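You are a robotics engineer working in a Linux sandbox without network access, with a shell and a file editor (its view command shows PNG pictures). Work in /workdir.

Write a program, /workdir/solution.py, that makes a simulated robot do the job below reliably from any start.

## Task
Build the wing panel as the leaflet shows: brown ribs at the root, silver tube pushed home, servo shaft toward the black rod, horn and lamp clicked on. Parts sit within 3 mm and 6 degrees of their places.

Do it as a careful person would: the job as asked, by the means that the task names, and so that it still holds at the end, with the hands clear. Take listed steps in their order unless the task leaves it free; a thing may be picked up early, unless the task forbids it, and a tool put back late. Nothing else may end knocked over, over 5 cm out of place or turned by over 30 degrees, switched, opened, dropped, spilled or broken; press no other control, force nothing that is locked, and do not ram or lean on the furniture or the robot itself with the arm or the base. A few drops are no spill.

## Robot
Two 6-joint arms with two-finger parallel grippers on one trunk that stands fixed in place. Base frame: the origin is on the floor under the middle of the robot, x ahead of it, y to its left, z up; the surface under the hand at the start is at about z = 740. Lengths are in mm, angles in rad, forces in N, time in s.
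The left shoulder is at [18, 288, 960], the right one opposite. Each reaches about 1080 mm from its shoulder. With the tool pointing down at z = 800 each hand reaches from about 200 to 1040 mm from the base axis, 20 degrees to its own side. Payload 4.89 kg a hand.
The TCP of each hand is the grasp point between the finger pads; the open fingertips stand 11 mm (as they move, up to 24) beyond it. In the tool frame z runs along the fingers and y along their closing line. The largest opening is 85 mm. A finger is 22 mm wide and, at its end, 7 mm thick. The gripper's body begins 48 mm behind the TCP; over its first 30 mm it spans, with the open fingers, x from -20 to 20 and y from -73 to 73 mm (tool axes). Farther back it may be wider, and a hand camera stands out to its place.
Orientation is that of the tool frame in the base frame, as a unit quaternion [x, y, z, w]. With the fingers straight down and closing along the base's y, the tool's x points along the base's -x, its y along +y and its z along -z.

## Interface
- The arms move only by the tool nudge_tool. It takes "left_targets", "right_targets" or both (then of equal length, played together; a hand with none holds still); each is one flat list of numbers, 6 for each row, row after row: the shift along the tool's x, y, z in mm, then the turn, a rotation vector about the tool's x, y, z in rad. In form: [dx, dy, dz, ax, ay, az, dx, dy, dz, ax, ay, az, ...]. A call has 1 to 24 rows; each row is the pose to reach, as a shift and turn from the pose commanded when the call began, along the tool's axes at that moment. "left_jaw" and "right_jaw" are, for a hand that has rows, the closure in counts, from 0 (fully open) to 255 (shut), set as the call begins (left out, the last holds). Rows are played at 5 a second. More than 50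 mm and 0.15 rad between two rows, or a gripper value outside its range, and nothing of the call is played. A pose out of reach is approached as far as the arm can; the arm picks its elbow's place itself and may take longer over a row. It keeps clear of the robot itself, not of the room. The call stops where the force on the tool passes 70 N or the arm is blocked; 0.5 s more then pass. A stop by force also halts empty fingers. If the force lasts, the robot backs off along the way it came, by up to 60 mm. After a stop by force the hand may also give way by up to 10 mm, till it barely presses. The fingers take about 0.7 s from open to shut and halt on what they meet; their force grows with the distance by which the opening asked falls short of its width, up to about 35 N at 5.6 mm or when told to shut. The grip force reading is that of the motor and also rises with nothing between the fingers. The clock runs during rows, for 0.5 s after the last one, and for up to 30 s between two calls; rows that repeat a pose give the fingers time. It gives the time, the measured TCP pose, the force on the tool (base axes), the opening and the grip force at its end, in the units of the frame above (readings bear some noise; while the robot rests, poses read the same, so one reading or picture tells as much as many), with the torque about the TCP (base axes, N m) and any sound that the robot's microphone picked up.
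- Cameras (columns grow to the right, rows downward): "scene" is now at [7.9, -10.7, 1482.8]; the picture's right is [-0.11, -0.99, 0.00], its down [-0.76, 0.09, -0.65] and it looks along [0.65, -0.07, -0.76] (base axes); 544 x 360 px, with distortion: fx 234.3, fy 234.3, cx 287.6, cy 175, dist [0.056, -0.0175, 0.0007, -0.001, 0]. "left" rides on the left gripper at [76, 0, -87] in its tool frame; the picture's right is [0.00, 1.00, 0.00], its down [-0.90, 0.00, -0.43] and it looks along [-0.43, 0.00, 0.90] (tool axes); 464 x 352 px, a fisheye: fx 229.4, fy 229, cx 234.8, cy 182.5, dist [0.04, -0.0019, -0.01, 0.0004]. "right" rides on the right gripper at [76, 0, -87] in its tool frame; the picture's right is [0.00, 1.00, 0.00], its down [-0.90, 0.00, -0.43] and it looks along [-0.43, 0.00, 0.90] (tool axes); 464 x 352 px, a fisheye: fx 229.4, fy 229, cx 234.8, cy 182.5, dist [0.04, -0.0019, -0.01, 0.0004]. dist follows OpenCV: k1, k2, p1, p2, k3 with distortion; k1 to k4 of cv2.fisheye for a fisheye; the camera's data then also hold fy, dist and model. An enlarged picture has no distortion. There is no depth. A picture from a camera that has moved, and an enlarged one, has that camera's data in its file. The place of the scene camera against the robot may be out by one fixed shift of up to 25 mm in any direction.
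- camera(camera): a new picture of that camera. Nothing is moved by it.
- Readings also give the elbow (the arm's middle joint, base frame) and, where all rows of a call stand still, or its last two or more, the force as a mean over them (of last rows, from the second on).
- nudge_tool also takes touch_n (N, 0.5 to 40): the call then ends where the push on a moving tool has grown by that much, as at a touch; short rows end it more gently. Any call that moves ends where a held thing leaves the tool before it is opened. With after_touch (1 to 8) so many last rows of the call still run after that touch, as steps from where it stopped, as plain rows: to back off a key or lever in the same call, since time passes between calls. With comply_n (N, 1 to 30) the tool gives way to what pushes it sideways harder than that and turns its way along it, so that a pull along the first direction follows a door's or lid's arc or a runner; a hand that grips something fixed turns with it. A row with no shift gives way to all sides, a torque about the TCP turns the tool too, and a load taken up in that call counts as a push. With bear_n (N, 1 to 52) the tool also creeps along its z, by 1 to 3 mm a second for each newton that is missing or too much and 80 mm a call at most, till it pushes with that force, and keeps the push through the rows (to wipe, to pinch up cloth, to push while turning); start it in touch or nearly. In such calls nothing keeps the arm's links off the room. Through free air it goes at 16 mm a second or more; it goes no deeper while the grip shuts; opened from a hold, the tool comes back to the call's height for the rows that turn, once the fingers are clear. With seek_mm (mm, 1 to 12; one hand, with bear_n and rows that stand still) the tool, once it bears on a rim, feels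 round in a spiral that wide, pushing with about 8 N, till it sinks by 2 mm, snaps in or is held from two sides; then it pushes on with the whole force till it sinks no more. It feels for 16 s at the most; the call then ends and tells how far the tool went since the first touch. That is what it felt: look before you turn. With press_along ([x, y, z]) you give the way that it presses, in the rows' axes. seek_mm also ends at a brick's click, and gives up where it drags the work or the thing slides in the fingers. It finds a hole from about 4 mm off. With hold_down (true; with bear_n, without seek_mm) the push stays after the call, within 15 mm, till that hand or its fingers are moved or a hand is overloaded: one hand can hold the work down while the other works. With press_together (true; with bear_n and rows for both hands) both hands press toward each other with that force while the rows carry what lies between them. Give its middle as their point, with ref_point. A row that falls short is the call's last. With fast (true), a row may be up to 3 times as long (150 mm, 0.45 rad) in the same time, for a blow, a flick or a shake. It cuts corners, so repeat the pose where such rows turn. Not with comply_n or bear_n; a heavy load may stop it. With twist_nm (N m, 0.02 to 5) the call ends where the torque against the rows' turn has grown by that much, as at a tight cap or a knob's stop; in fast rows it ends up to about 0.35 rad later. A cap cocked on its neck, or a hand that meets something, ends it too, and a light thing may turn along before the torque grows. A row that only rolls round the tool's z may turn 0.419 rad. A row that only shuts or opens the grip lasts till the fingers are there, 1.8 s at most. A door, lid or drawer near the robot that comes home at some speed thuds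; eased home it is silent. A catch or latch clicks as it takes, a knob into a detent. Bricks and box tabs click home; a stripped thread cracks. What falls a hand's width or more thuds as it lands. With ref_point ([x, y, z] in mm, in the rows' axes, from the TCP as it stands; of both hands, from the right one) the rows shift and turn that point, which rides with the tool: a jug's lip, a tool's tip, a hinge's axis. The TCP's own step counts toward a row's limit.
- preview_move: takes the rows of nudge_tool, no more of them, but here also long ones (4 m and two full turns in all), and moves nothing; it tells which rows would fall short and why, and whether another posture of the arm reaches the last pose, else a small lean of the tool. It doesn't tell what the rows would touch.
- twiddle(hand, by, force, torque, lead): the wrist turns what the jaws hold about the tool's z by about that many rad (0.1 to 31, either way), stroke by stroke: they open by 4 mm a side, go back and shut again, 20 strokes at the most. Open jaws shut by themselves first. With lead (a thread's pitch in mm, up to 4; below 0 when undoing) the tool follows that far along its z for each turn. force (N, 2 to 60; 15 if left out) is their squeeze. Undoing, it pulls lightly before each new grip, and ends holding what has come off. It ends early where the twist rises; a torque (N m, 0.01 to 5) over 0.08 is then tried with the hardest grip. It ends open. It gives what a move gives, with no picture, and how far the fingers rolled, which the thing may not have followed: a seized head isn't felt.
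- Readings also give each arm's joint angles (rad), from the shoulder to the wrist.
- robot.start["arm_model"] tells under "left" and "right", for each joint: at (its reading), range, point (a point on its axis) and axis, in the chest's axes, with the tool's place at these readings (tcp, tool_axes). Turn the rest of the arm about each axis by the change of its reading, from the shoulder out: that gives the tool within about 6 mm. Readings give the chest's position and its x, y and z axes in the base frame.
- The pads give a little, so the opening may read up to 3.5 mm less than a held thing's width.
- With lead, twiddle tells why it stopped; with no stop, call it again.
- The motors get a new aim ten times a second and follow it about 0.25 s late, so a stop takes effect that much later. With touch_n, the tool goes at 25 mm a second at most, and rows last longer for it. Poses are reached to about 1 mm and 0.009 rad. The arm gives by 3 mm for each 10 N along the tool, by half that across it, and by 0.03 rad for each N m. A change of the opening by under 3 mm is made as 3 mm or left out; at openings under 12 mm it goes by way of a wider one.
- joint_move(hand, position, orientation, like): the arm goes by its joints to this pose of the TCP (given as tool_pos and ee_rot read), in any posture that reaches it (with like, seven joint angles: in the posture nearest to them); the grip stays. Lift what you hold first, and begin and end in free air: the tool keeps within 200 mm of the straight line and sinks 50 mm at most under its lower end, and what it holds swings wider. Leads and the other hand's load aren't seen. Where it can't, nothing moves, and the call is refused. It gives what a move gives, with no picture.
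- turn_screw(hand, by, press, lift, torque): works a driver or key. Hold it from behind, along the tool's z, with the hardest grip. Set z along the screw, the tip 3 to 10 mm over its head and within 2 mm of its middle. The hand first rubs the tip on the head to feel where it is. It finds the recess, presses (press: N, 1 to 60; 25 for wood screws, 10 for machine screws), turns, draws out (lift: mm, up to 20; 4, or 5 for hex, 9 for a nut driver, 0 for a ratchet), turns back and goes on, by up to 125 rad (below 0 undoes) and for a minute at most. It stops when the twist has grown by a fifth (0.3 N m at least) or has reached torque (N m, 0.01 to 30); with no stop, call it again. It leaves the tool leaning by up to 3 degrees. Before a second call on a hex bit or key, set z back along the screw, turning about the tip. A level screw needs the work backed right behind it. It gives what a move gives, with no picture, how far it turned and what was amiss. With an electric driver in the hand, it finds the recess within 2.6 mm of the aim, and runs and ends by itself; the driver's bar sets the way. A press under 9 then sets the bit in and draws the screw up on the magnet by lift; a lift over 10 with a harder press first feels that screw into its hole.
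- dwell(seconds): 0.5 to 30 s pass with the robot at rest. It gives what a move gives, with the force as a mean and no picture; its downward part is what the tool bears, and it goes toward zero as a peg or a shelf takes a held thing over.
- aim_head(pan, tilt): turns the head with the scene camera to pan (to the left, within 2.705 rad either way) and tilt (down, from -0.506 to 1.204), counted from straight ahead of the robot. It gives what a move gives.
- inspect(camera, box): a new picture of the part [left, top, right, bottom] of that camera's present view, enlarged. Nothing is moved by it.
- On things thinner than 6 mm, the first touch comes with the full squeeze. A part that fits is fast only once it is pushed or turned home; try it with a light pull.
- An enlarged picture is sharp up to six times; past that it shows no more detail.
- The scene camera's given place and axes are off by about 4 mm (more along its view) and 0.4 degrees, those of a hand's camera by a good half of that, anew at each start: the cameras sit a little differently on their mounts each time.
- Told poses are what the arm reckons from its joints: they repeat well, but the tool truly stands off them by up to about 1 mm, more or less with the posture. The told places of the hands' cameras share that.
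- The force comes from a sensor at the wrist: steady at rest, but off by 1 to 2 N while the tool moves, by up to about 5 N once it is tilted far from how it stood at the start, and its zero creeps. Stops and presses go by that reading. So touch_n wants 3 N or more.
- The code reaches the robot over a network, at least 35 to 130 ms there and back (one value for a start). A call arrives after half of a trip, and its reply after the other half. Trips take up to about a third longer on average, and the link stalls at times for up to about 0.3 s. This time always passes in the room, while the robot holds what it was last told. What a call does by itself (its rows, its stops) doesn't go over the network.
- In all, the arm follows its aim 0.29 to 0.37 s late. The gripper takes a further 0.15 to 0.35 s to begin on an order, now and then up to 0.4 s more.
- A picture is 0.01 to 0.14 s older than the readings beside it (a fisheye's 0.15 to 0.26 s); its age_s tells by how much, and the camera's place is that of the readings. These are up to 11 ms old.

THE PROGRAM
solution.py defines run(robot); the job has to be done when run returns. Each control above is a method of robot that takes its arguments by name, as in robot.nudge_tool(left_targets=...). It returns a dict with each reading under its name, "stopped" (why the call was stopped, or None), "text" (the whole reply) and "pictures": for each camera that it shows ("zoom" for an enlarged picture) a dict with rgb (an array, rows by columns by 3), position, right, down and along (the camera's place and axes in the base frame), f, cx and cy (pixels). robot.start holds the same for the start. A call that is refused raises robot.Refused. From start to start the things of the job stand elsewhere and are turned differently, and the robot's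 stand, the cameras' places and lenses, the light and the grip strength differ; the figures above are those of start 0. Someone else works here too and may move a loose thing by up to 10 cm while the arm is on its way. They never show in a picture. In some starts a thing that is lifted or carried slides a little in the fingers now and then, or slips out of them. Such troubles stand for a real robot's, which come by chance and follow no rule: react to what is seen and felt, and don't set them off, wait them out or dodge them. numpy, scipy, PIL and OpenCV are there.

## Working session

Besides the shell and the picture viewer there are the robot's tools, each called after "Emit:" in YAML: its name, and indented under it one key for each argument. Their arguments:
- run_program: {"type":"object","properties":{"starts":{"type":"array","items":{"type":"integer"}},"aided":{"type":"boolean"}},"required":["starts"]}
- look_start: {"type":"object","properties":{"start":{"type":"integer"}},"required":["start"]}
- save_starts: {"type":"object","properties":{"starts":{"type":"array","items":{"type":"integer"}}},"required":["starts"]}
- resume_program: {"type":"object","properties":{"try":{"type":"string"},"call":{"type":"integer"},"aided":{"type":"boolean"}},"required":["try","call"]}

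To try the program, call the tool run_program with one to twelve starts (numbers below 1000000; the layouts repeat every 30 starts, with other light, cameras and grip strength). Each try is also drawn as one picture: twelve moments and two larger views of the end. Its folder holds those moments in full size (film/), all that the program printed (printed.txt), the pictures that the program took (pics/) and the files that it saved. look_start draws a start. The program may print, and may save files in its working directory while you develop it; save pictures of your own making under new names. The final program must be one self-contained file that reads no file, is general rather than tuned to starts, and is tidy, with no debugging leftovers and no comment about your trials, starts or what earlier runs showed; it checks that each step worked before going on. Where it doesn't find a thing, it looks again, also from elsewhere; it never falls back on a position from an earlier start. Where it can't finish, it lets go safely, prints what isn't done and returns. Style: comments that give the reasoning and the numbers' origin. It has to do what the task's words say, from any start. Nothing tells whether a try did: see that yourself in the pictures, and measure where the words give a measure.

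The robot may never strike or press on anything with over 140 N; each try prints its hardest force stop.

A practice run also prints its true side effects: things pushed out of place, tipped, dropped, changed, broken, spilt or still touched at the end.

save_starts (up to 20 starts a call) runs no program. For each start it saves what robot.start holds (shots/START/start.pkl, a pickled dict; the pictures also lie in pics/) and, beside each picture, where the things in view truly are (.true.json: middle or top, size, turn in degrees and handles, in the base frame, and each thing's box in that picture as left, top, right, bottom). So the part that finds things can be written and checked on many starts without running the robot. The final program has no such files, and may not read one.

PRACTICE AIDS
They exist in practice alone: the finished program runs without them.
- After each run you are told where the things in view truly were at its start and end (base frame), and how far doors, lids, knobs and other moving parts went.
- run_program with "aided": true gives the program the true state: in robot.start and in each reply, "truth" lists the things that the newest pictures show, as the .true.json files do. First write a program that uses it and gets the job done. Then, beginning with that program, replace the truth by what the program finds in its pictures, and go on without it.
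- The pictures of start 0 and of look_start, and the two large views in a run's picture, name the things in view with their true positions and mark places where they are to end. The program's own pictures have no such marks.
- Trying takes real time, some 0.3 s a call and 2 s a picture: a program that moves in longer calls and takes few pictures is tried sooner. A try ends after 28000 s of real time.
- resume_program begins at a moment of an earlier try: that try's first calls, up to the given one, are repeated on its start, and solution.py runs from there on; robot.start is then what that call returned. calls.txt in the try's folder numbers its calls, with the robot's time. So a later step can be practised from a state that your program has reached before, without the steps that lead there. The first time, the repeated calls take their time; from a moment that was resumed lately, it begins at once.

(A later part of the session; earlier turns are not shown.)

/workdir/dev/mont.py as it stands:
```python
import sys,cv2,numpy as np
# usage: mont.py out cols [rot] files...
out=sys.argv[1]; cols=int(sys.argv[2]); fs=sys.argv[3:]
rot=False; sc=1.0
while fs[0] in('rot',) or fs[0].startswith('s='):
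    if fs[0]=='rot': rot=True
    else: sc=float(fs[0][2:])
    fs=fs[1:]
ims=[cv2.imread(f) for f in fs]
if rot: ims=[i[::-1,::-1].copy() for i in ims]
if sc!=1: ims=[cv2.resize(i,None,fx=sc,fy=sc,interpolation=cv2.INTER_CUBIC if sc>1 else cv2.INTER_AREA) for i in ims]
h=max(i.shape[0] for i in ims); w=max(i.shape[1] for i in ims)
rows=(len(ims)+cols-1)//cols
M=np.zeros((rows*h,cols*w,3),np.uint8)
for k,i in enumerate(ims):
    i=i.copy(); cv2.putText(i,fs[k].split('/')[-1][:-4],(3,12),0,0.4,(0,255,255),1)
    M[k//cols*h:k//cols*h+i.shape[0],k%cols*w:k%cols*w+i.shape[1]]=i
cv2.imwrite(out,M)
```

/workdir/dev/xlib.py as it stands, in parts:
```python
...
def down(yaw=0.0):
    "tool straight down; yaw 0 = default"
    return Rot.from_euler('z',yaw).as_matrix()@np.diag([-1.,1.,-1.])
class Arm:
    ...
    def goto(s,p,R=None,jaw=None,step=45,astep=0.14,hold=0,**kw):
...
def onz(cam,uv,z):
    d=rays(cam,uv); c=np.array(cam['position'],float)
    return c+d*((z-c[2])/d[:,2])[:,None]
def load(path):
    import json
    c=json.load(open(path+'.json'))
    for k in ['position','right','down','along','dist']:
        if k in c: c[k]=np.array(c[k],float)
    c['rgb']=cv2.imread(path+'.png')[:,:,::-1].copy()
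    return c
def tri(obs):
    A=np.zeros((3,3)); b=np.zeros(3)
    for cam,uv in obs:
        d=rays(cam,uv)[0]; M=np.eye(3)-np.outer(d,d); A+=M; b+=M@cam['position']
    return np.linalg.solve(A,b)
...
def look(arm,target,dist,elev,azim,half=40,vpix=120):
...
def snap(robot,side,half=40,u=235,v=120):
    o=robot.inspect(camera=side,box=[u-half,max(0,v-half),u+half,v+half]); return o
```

View /tmp/m.png

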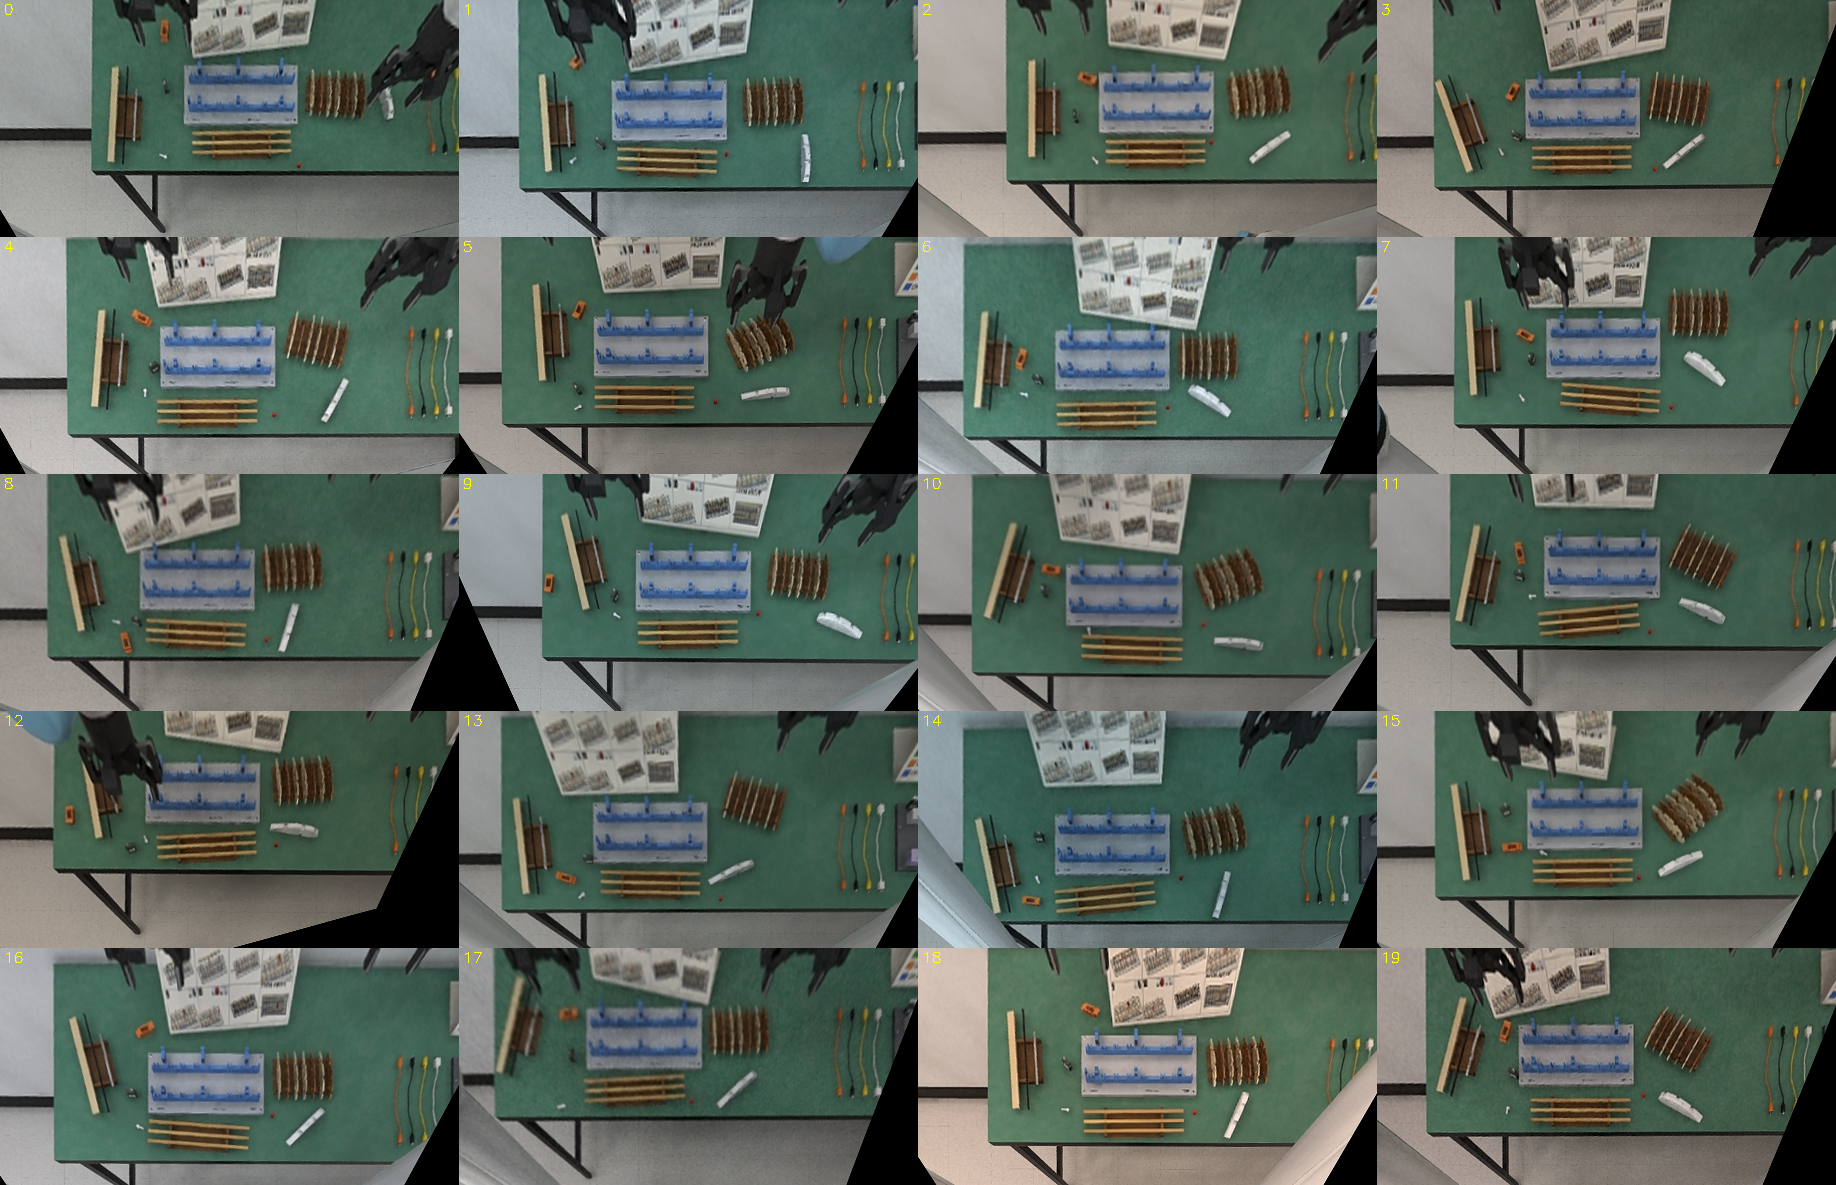

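```bash
cd /workdir; python3 - <<'E'
import sys; sys.path.insert(0,'dev')
from xlib import *
c=load('runs/006_start0/pics/028_zoom'); print('horn',onz(c,[[463-(1367-928),463-403]],748))
c=load('shots/0/pics/000_right'); print('lamp',onz(c,[[317,141]],746))
E
cat dev/xlib.py > solution.py; cat >> solution.py <<'E'
def run(robot):
    L=Arm(robot,'left'); Rr=Arm(robot,'right')
    def v(arm,t,d,el,az,half=40):
        p,R=look(arm,t,d,el,az)
        o=arm.goto(p,R,hold=2); 
        o=snap(robot,arm.side,half)
        print(t,d,el,az,arm.mp,arm.o[arm.side+'_ee_rot'])
    Rr.goto([500,-450,1050])
    for c in (0,40,80,120,160,180,200,210,220,230,255):
        o=L.goto(L.p,jaw=c,hold=3); print(c,o['left_width'],o['left_gripper_force'])
    robot.camera(camera='left')
    robot.inspect(camera='left',box=[175,190,295,310])
    L.goto(L.p,jaw=0,hold=3)
    for az in (180,120,90,240,270):
        v(L,[755,60,755],230,85,az,100)
    v(L,[755,-60,755],230,85,180,100)
    v(L,[755,-170,755],230,80,180,100)
    v(L,[715,110,760],200,30,90,45)
    v(L,[815,110,760],200,30,90,45)
    v(L,[715,100,760],170,88,180,55)
    v(L,[815,100,760],170,88,180,55)
    v(L,[715,-50,760],170,88,180,55)
    v(L,[715,-130,760],170,88,180,55)
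    v(L,[715,-205,760],170,85,180,55)
    v(L,[700,100,760],200,30,180,45)
    v(L,[700,-205,760],200,30,180,45)
    v(L,[784,216,757],200,30,106,38)
    v(L,[784,216,757],200,30,196,38)
    v(L,[545,215,745],170,88,180,38)
    v(L,[545,215,745],170,35,170,38)
    v(L,[545,215,745],170,35,90,38)
    v(L,[675,322,758],170,88,180,120)
    v(L,[600,350,758],200,35,180,70)
    v(L,[580,50,758],200,35,90,70)
    L.goto([550,300,1050],down())
    v(Rr,[505,-258,745],170,88,180,38)
    v(Rr,[505,-258,745],170,30,200,38)
    for az in (180,120,240,270):
        v(Rr,[755,-170,755],230,85,az,100)
E
```

```text
horn [[530.3005372  218.51851034 748.        ]]
lamp [[ 504.47570641 -263.11761529  746.        ]]
```

```bash
cd /workdir; sed -i 's/\[545,215,745\]/[531,225,745]/; s/\[505,-258,745\]/[505,-263,745]/' solution.py
```

```text
(no output)
```

Emit:
run_program:
  starts: [0]
  aided: true

```text
start 0: the program ran to its end; ended at 106 s after 76 calls; force stops 0; side effects: none; picture: runs/007_start0/film.png
truly, at the start (base frame, mm): spruce spar middle [545.0, -56.0, 757.0], turned -89.0 degrees; spruce spar middle [579.0, -56.0, 757.0], turned -89.0 degrees; spruce spar middle [613.0, -55.0, 757.0], turned -89.0 degrees; plywood rib middle [756.0, -426.0, 759.0], turned -93.0 degrees; plywood rib middle [761.0, -336.0, 759.0], turned -93.0 degrees; plywood rib middle [752.0, -486.0, 759.0], turned -93.0 degrees; balsa rib middle [763.0, -306.0, 759.0], turned -93.0 degrees; balsa rib middle [758.0, -396.0, 759.0], turned -93.0 degrees; balsa rib middle [754.0, -456.0, 759.0], turned -93.0 degrees; balsa rib middle [759.0, -366.0, 759.0], turned -93.0 degrees; white wing tip middle [756.0, -569.0, 757.0], turned -76.0 degrees; carbon rod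 middle [676.0, 358.0, 757.0], turned -3.0 degrees; aluminium joiner tube middle [675.0, 322.0, 758.0], turned -3.0 degrees; trailing edge strip middle [678.0, 401.0, 756.0], turned -3.0 degrees; servo mount middle [988.0, 221.0, 747.0], turned 86.0 degrees; aileron servo middle [784.0, 216.0, 757.0], turned 16.0 degrees
truly, at the end (base frame, mm): spruce spar middle [545.0, -56.0, 757.0], turned -89.0 degrees; spruce spar middle [579.0, -56.0, 757.0], turned -89.0 degrees; spruce spar middle [613.0, -55.0, 757.0], turned -89.0 degrees; plywood rib middle [756.0, -426.0, 759.0], turned -93.0 degrees; plywood rib middle [761.0, -336.0, 759.0], turned -93.0 degrees; plywood rib middle [752.0, -486.0, 759.0], turned -93.0 degrees; balsa rib middle [763.0, -306.0, 759.0], turned -93.0 degrees; balsa rib middle [758.0, -396.0, 759.0], turned -93.0 degrees; balsa rib middle [754.0, -456.0, 759.0], turned -93.0 degrees; balsa rib middle [759.0, -366.0, 759.0], turned -93.0 degrees; white wing tip middle [756.0, -569.0, 757.0], turned -76.0 degrees; carbon rod middle [676.0, 358.0, 757.0], turned -3.0 degrees; aluminium joiner tube middle [675.0, 322.0, 758.0], turned -3.0 degrees; trailing edge strip middle [678.0, 401.0, 756.0], turned -3.0 degrees; servo mount middle [988.0, 221.0, 747.0], turned 86.0 degrees; aileron servo middle [784.0, 216.0, 757.0], turned 16.0 degrees
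, 0.999, -0.002, -0.032]
left_wrist_force: [-0.1, -0.4, 0.2]
left_moment: [0.07, -0.05, 0.01]
left_width: 85.2
left_gripper_force: 
[755, -170, 755] 230 80 180 [798.8 -83.9 891.6] [-0.002, 0.999, -0.002, -0.032]
[715, 110, 760] 200 30 90 [716.  167.9 862.6] [0.643, 0.64, -0.297, 0.299]
[815, 110, 760] 200 30 90 [816.  167.6 862.3] [0.643, 0.64, -0.297, 0.299]
[715, 100, 760] 170 88 180 [772.8 100.4 833. ] [0.001, 0.997, 0.0, -0.071]
[815, 100, 760] 170 88 180 [872.8 100.  833.2] [0.001, 0.997, 0.0, -0.071]
[715, -50, 760] 170 88 180 [772.3 -49.6 832.9] [0.001, 0.997, 0.0, -0.071]
fell short [ 772. -130.  833.] [ 770.6 -115.8  833.2] clock: 55.1
left_tool_pos: [770.6, -115.8, 833.2]
left_ee_rot: [0.001, 0.998, 0.0, -0.068]
left_wrist_force: [0.0, 0.2, 0.6]
left_moment: [-0.02, -0.01, 0.0]
left_width: 85.2
left_gripper_force: 0.0
l
[715, -130, 760] 170 88 180 [ 770.6 -115.8  833.2] [0.001, 0.998, 0.0, -0.068]
fell short [ 768. -205.  836.] [ 769.7 -119.5  832.6] clock: 56.0
left_tool_pos: [769.7, -119.5, 832.6]
left_ee_rot: [0.001, 0.998, 0.0, -0.065]
left_wrist_force: [-0.2, -0.3, 0.2]
left_moment: [0.05, -0.05, 0.02]
left_width: 85.2
left_gripper_force: 0.1
[715, -205, 760] 170 85 180 [ 769.7 -119.5  832.6] [0.001, 0.998, 0.0, -0.065]
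[700, 100, 760] 200 30 180 [642.6 100.  862.1] [-0.002, 0.907, -0.002, 0.42]
[700, -205, 760] 200 30 180 [ 641.6 -205.6  863.2] [-0.002, 0.907, -0.002, 0.42]
[784, 216, 757] 200 30 106 [768.5 271.3 858.5] [0.545, 0.722, -0.258, 0.339]
[784, 216, 757] 200 30 196 [729.1 199.8 857.8] [-0.128, 0.898, 0.057, 0.417]
[531, 225, 745] 170 88 180 [588.7 224.6 817.1] [0.0, 0.997, 0.0, -0.071]
[531, 225, 745] 170 35 170 [508.3 229.2 833.7] [0.081, 0.92, -0.036, 0.381]
[531, 225, 745] 170 35 90 [531.2 249.3 832.9] [0.653, 0.653, -0.273, 0.27]
[675, 322, 758] 170 88 180 [732.6 322.  829.6] [0.0, 0.998, 0.0, -0.069]
[600, 350, 758] 200 35 180 [551.6 349.7 863.4] [0.001, 0.925, -0.002, 0.381]
[580, 50, 758] 200 35 90 [579.9  98.2 864.2] [0.654, 0.652, -0.271, 0.272]
[505, -263, 745] 170 88 180 [ 561.2 -263.3  817.8] [0.0, 0.997, 0.001, -0.072]
[505, -263, 745] 170 30 200 [ 475.  -274.3  832.3] [-0.156, 0.893, 0.072, 0.415]
[755, -170, 755] 230 85 180 [ 802.8 -170.2  890.5] [-0.002, 0.999, 0.001, -0.045]
[755, -170, 755] 230 85 120 [ 778.4 -211.4  890.8] [0.498, 0.866, 0.023, -0.039]
[755, -170, 755] 230 85 240 [ 778.8 -128.9  890.4] [-0.5, 0.865, -0.02, -0.04]
[755, -170, 755] 230 85 270 [ 754.5 -122.3  890.3] [-0.705, 0.708, -0.03, -0.033]
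```

```bash
cd /workdir; head -11 runs/007_start0/printed.txt; grep -A0 "fell short" runs/007_start0/printed.txt; F=($(ls runs/007_start0/pics/*zoom.png)); echo ${#F[@]}; python3 dev/mont.py /tmp/m.png 4 rot ${F[@]:0:2} ${F[@]:8:6} ${F[@]:15:4}; python3 dev/mont.py /tmp/m2.png 4 rot ${F[@]:19:8}
```

```text
0 85.2 0.1
40 72.4 0.0
80 58.4 0.1
120 45.2 0.0
160 31.2 0.1
180 25.2 0.1
200 18.4 0.1
210 15.2 0.1
220 11.2 0.1
230 8.8 0.1
255 0.0 27.8
fell short [ 791. -170.  894.] [798.8 -83.9 891.6] clock: 40.8
--
fell short [ 772. -130.  833.] [ 770.6 -115.8  833.2] clock: 55.1
--
fell short [ 768. -205.  836.] [ 769.7 -119.5  832.6] clock: 56.0
31
```

View /tmp/m.png

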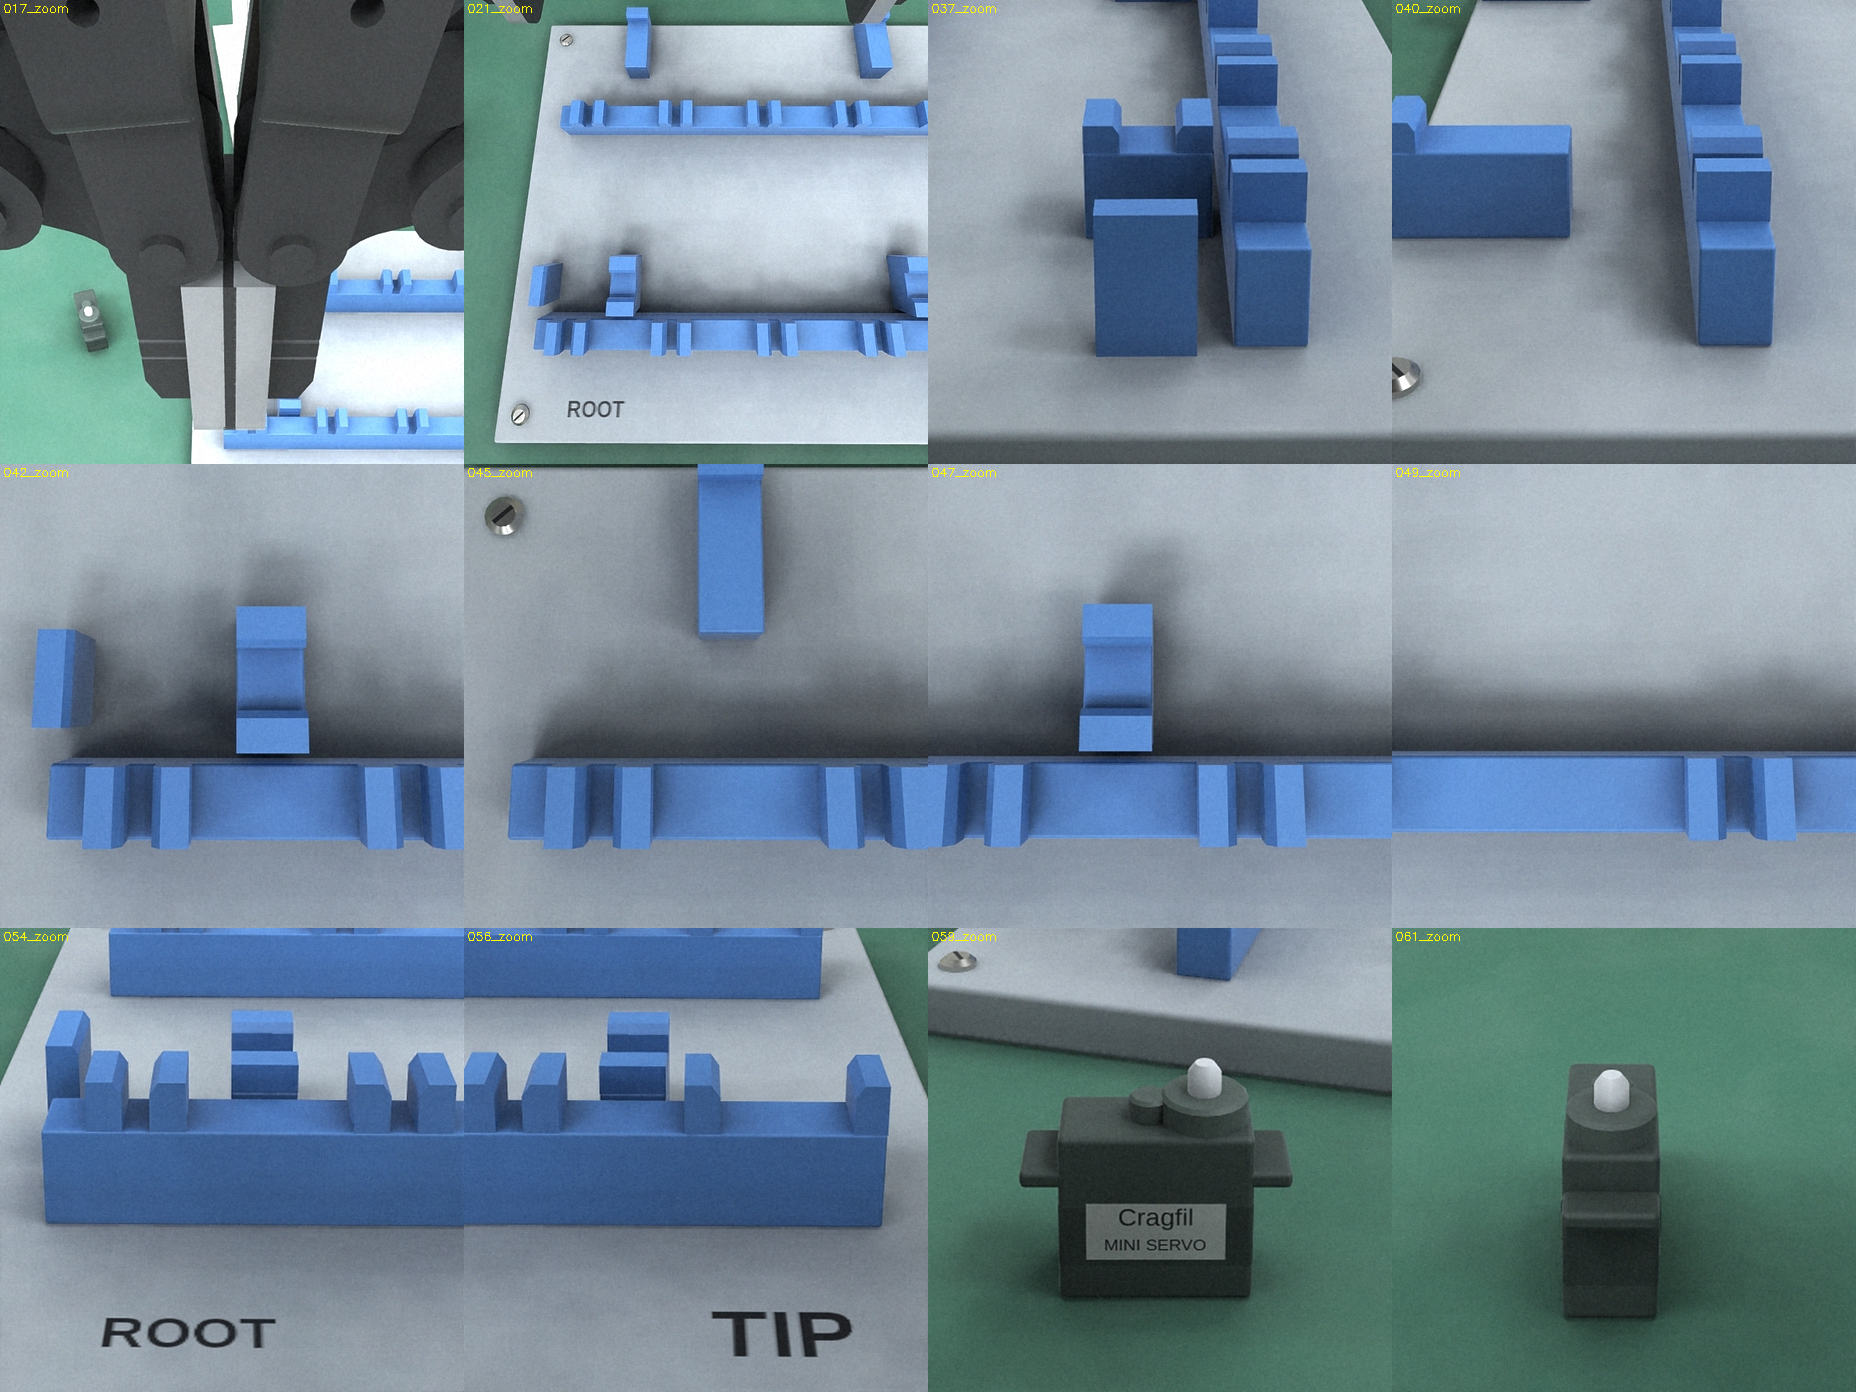

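View /tmp/m2.png

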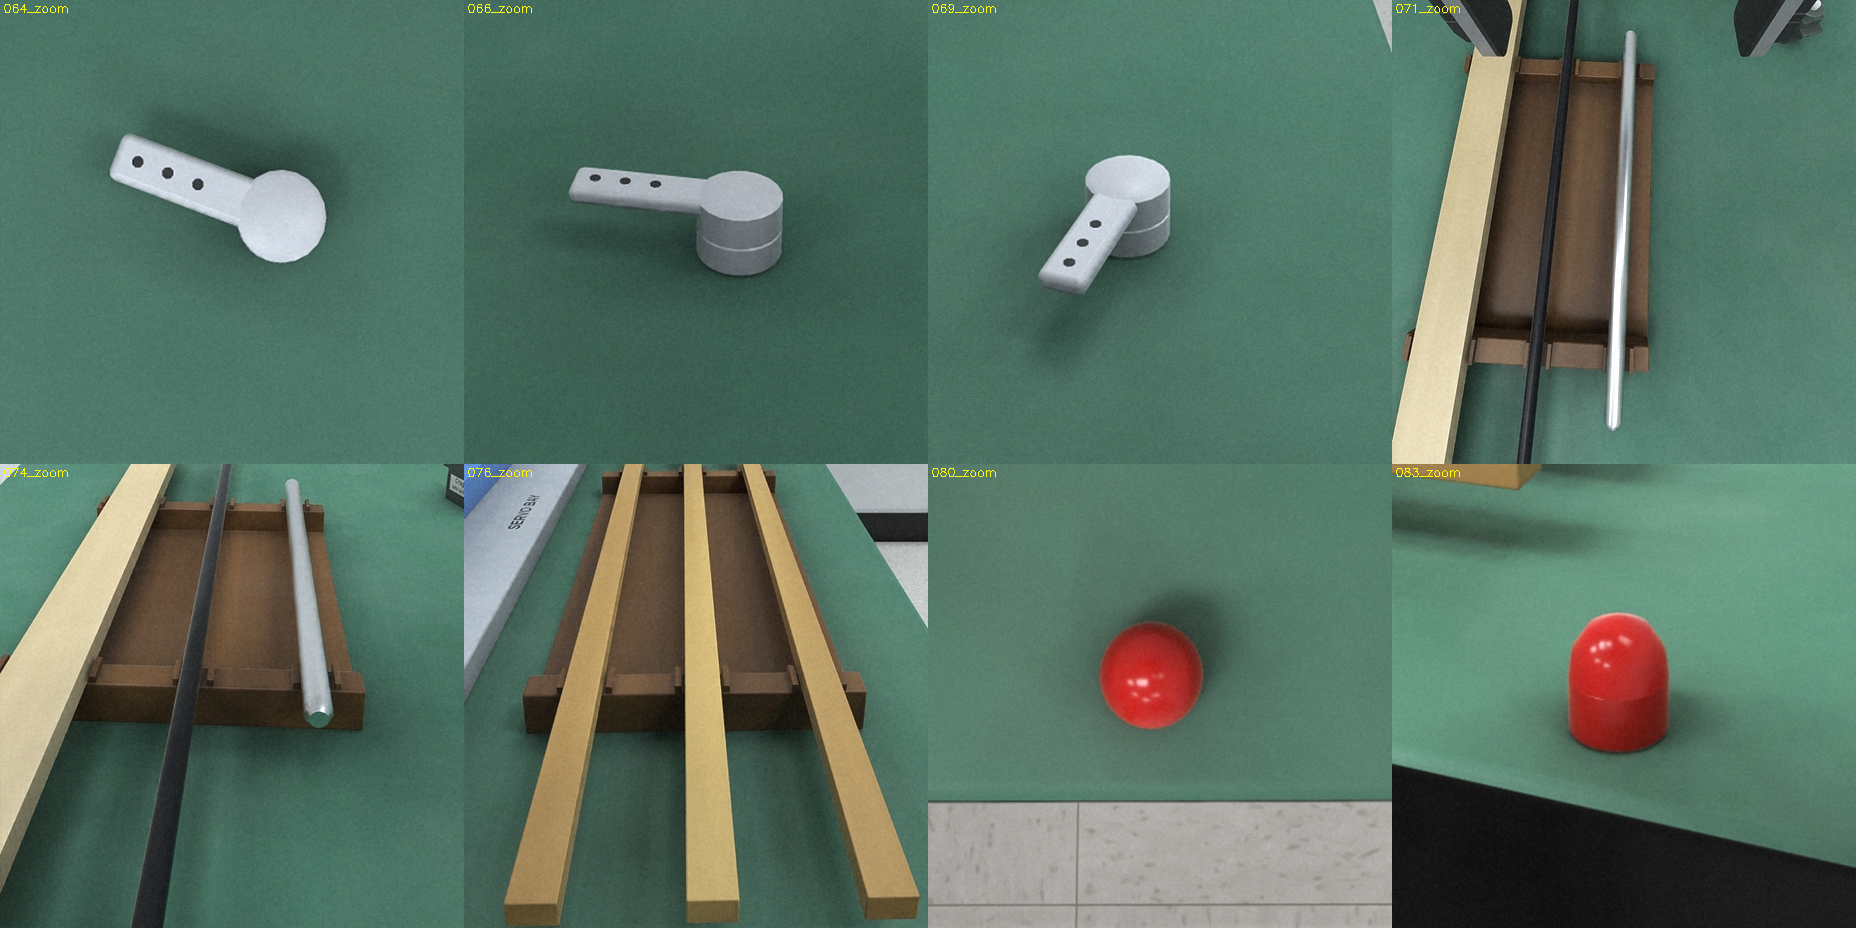

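```bash
cd /workdir; ls runs/007_start0/pics | grep zoom.png | tr '\n' ' '; cat > /tmp/t.py <<'E'
import sys; sys.path.insert(0,'dev')
from xlib import *
np.set_printoptions(precision=1,suppress=True)
P=lambda n,r='007':load(f'runs/{r}_start0/pics/{n:03d}_zoom')
def T(*o): return tri([(P(n),(463-x,463-y)) for n,x,y in o])
print('stop top far-x root side',T((37,166,213),(42,39,165)))
print('stop top near-x root side',T((37,269,213),(42,32,263),(54,46,118)))
print('comb top root end back',T((37,307,250),(42,52,301)))
print('comb top root end front',T((37,383,250),(42,47,375),(54,42,205)))
print('comb bottom root end front',T((37,380,345),(54,46,295)))
print('tooth1 top outer front',T((37,379,172),(42,83,384),(54,85,153)))
print('tooth1 top inner front',T((42,112,384),(54,117,153)))
print('tooth2 top inner front',T((42,161,384),(54,158,153)))
print('tooth2 top outer front',T((42,190,384),(54,188,153)))
print('tooth3 top outer front',T((42,374,384),(54,358,153)))
print('saddle back post top',T((37,155,114),(42,237,142),(54,232,83)))
print('saddle front post top',T((37,285,114),(42,236,289),(54,231,138)))
print('rear comb top root end front',T((40,383,250),(45,44,375)))
print('rear comb top root end back',T((40,306,250),(45,49,301)))
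print('rest top front rootside',T((40,179,153),(45,235,168)))
c=P(21)
for z in (748,750): print(onz(c,[[463-31,463-441],[463-88,463-26],[463-56,463-414],[463-102,463-40]],z))
E
python3 /tmp/t.py
```

```text
017_zoom.png 021_zoom.png 023_zoom.png 025_zoom.png 028_zoom.png 030_zoom.png 033_zoom.png 035_zoom.png 037_zoom.png 040_zoom.png 042_zoom.png 045_zoom.png 047_zoom.png 049_zoom.png 051_zoom.png 054_zoom.png 056_zoom.png 059_zoom.png 061_zoom.png 064_zoom.png 066_zoom.png 069_zoom.png 071_zoom.png 074_zoom.png 076_zoom.png 080_zoom.png 083_zoom.png 085_zoom.png 088_zoom.png 090_zoom.png 093_zoom.png stop top far-x root side [725.5 134.7 773.8]
stop top near-x root side [709.4 134.4 773.8]
comb top root end back [703.  132.4 766. ]
comb top root end front [691.2 132.3 766.3]
comb bottom root end front [692.9 132.2 748.1]
tooth1 top outer front [691.1 124.6 775.9]
tooth1 top inner front [689.2 119.4 777.4]
tooth2 top inner front [689.2 112.1 777.4]
tooth2 top outer front [689.2 107.3 777.4]
tooth3 top outer front [689.2  78.6 777.6]
saddle back post top [729.4  99.7 773.2]
saddle front post top [704.9  99.8 773.3]
rear comb top root end front [791.1 132.8 766. ]
rear comb top root end back [803.2 132.7 765.9]
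rest top front rootside [825.4  99.9 765.9]
[[649.  151.7 748. ]
 [860.4 151.3 748. ]
 [659.1 141.8 748. ]
 [850.6 141.4 748. ]]
[[649.7 150.9 750. ]
 [859.3 150.5 750. ]
 [659.7 141.1 750. ]
 [849.6 140.7 750. ]]
```

```bash
cd /workdir; cat > dev/v1.py <<'E'
import math
import cv2
import numpy as np
from scipy.spatial import ConvexHull
from scipy.spatial.transform import Rotation

def rotvec(v): return Rotation.from_rotvec(v).as_matrix()
def frame(position=(0,0,0), yaw=0.0):
    T=np.eye(4); T[:3,:3]=rotvec([0,0,yaw]); T[:3,3]=position; return T
def twist(v):
    T=np.eye(4); T[:3,:3]=rotvec(v[3:6]); T[:3,3]=v[:3]; return T
def carry(T,P): return np.asarray(P,float)@T[:3,:3].T+T[:3,3]
inv=np.linalg.inv
def box(x,y,z): return np.array([(a,b,c) for a in x for b in y for c in z],float)
def prism_x(profile,x): return np.array([(a,b,c) for a in x for b,c in profile],float)
def prism_y(profile,y): return np.array([(a,b,c) for b in y for a,c in profile],float)
def lathe(rings,at=(0,0),sides=24):
    a=np.arange(sides)*2*np.pi/sides
    return np.vstack([np.c_[at[0]+r*np.cos(a),at[1]+r*np.sin(a),np.full(sides,z)] for r,z in rings])

class Shape:
    def __init__(self,solids,spacing=2.0):
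        self.solids=solids; self.planes=[]; rows=[]; self.src=[]
        for si,corners in enumerate(solids):
            hull=ConvexHull(corners); n=hull.equations[:,:3]
            self.planes.append(np.unique(hull.equations.round(5),axis=0))
            for a,others in enumerate(hull.neighbors):
                for k,b in enumerate(others):
                    if b>a and n[a]@n[b]<0.9999:
                        i,j=np.delete(hull.simplices[a],k); p,q=corners[i],corners[j]
                        L=np.linalg.norm(q-p); m=max(1,int(L/spacing))
                        for t in (np.arange(m)+0.5)/m:
                            rows.append(np.r_[p+t*(q-p),(q-p)/L,n[a],n[b]]); self.src.append((si,i,j,t))
        rows=np.array(rows); P,A,B=rows[:,:3],rows[:,6:9],rows[:,9:12]
        real=~(self.inside(P+0.1*A-0.03*B)|self.inside(P+0.1*B-0.03*A))
        self.src=[s for s,r in zip(self.src,real) if r]
        self.points,self.along,self.face_a,self.face_b=np.hsplit(rows[real],4)
    def inside(self,P):
        out=np.zeros(len(P),bool)
        for pl in self.planes: out|=(P@pl[:,:3].T+pl[:,3]<0).all(1)
        return out
    def hides(self,P,eye):
        out=np.zeros(len(P),bool)
        for pl in self.planes:
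            a=P@pl[:,:3].T+pl[:,3]+0.05; b=pl[:,:3]@eye+pl[:,3]+0.05
            with np.errstate(divide='ignore',invalid='ignore'): t=a/(a-b)
            enter=np.where(a>0,np.where(b>0,2,t),0).max(1); leave=np.where((a<=0)&(b>0),t,1).min(1)
            out|=enter<leave
        return out
    def visible(self,eye):
        v=eye-self.points; v/=np.linalg.norm(v,axis=1)[:,None]
        a,b=(v*self.face_a).sum(1),(v*self.face_b).sum(1)
        sharp=(self.face_a*self.face_b).sum(1)<0.8
        outline=a*b<0
        ok=outline|(sharp&(a>0)&(b>0))
        idx=np.flatnonzero(ok); idx=idx[~self.hides(self.points[idx],eye)]
        return idx,outline[idx]

class Picture:
    def __init__(self,d):
        self.d=d; self.rgb=np.asarray(d['rgb'])
        self.told=np.eye(4); self.told[:3,:3]=Rotation.from_matrix(np.c_[d['right'],d['down'],d['along']]).as_matrix(); self.told[:3,3]=d['position']
        self.pose=self.told.copy()
        self.f,self.c=d['f'],np.array([d['cx'],d['cy']])
        self.soft=cv2.GaussianBlur(self.rgb.astype(np.float32),(0,0),0.8)
    def pixels(self,P,pose=None):
        Q=carry(inv(self.pose if pose is None else pose),P)
        return self.c+self.f*Q[...,:2]/Q[...,2:]
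    def sample(self,uv,img=None):
        uv=uv.astype(np.float32)
        return cv2.remap(self.soft if img is None else img,uv[...,0],uv[...,1],cv2.INTER_LINEAR,borderMode=cv2.BORDER_REPLICATE)
    def holds(self,uv,m=3):
        h,w=self.rgb.shape[:2]
        return (uv[...,0]>m)&(uv[...,0]<w-1-m)&(uv[...,1]>m)&(uv[...,1]<h-1-m)

def match(pic,shape,T,reach,floor=2.0,outline_only=False):
    idx,outl=shape.visible(carry(inv(T),pic.pose[:3,3]))
    if outline_only: idx=idx[outl]
    P=carry(T,shape.points[idx]); uv=pic.pixels(P)
    d=pic.pixels(carry(T,shape.points[idx]+0.5*shape.along[idx]))-uv
    ok=pic.holds(uv); idx,uv,d=idx[ok],uv[ok],d[ok]
    if not len(idx): return idx,uv,d,np.zeros(0)
    d/=np.linalg.norm(d,axis=1)[:,None]+1e-9; n=np.c_[-d[:,1],d[:,0]]
    s=np.arange(-reach-1,reach+1.01,0.5)
    prof=sum(pic.sample(uv[:,None]+s[None,:,None]*n[:,None]+k*d[:,None]) for k in(-1.5,0,1.5))/3
    g=np.linalg.norm(prof[:,2:]-prof[:,:-2],axis=2); s=s[1:-1]
    peak=np.zeros_like(g); peak[:,1:-1]=g[:,1:-1]*((g[:,1:-1]>=g[:,:-2])&(g[:,1:-1]>g[:,2:]))
    k=np.argmax(peak*np.exp(-0.5*(s/(0.7*reach))**2),1).clip(1,len(s)-2); r=np.arange(len(k))
    a,b,c=g[r,k-1],g[r,k],g[r,k+1]
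    off=s[k]+0.25*(a-c)/np.minimum(a-2*b+c,-1e-6)
    ok=peak[r,k]>floor
    return idx[ok],(uv+off[:,None]*n)[ok],n[ok],b[ok]

def draw(pic,shape,T,scale=2,im=None,col=(255,0,255)):
    if im is None: im=cv2.resize(pic.rgb[:,:,::-1],None,fx=scale,fy=scale,interpolation=cv2.INTER_CUBIC)
    idx,_=shape.visible(carry(inv(T),pic.pose[:3,3]))
    for u,v in pic.pixels(carry(T,shape.points[idx])):
        if abs(u)<5000 and abs(v)<5000: cv2.circle(im,(int(((u+.5)*scale-.5)*8),int(((v+.5)*scale-.5)*8)),8,col,-1,cv2.LINE_AA,3)
    return im
def tile(ims,cols,out='/tmp/m.png',rot=True):
    if rot: ims=[i[::-1,::-1] for i in ims]
    h=max(i.shape[0] for i in ims); w=max(i.shape[1] for i in ims); rows=(len(ims)+cols-1)//cols
    M=np.zeros((rows*h,cols*w,3),np.uint8)
    for k,i in enumerate(ims): M[k//cols*h:k//cols*h+i.shape[0],k%cols*w:k%cols*w+i.shape[1]]=i
    cv2.imwrite(out,M)
E
cat > /tmp/t.py <<'E'
import sys; sys.path.insert(0,'dev')
from xlib import load,onz
from v1 import *
np.set_printoptions(precision=1,suppress=True)
c=load('runs/006_start0/pics/007_zoom')
for n,r in [(7,'006'),(90,'007'),(30,'007'),(33,'007')]:
    p=Picture(load(f'runs/{r}_start0/pics/{n:03d}_zoom'))
    xs=np.arange(870,640,-0.25); ys=np.arange(165,-275,-0.25); Y,X=np.meshgrid(ys,xs)
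    im=p.sample(p.pixels(np.dstack([X,Y,X*0+776])),p.rgb)[:,:,::-1].copy()
    for y in range(160,-275,-20): cv2.line(im,(int((165-y)*4),440),(int((165-y)*4),460),(0,0,255)); cv2.putText(im,str(y),(int((165-y)*4)-10,475),0,0.4,(0,0,255))
    for x in range(860,640,-20): cv2.line(im,(0,int((870-x)*4)),(20,int((870-x)*4)),(0,0,255)); cv2.putText(im,str(x),(22,int((870-x)*4)),0,0.4,(0,0,255))
    cv2.imwrite(f'/tmp/o{n}.png',im)
E
python3 /tmp/t.py
```

```text
(no output)
```

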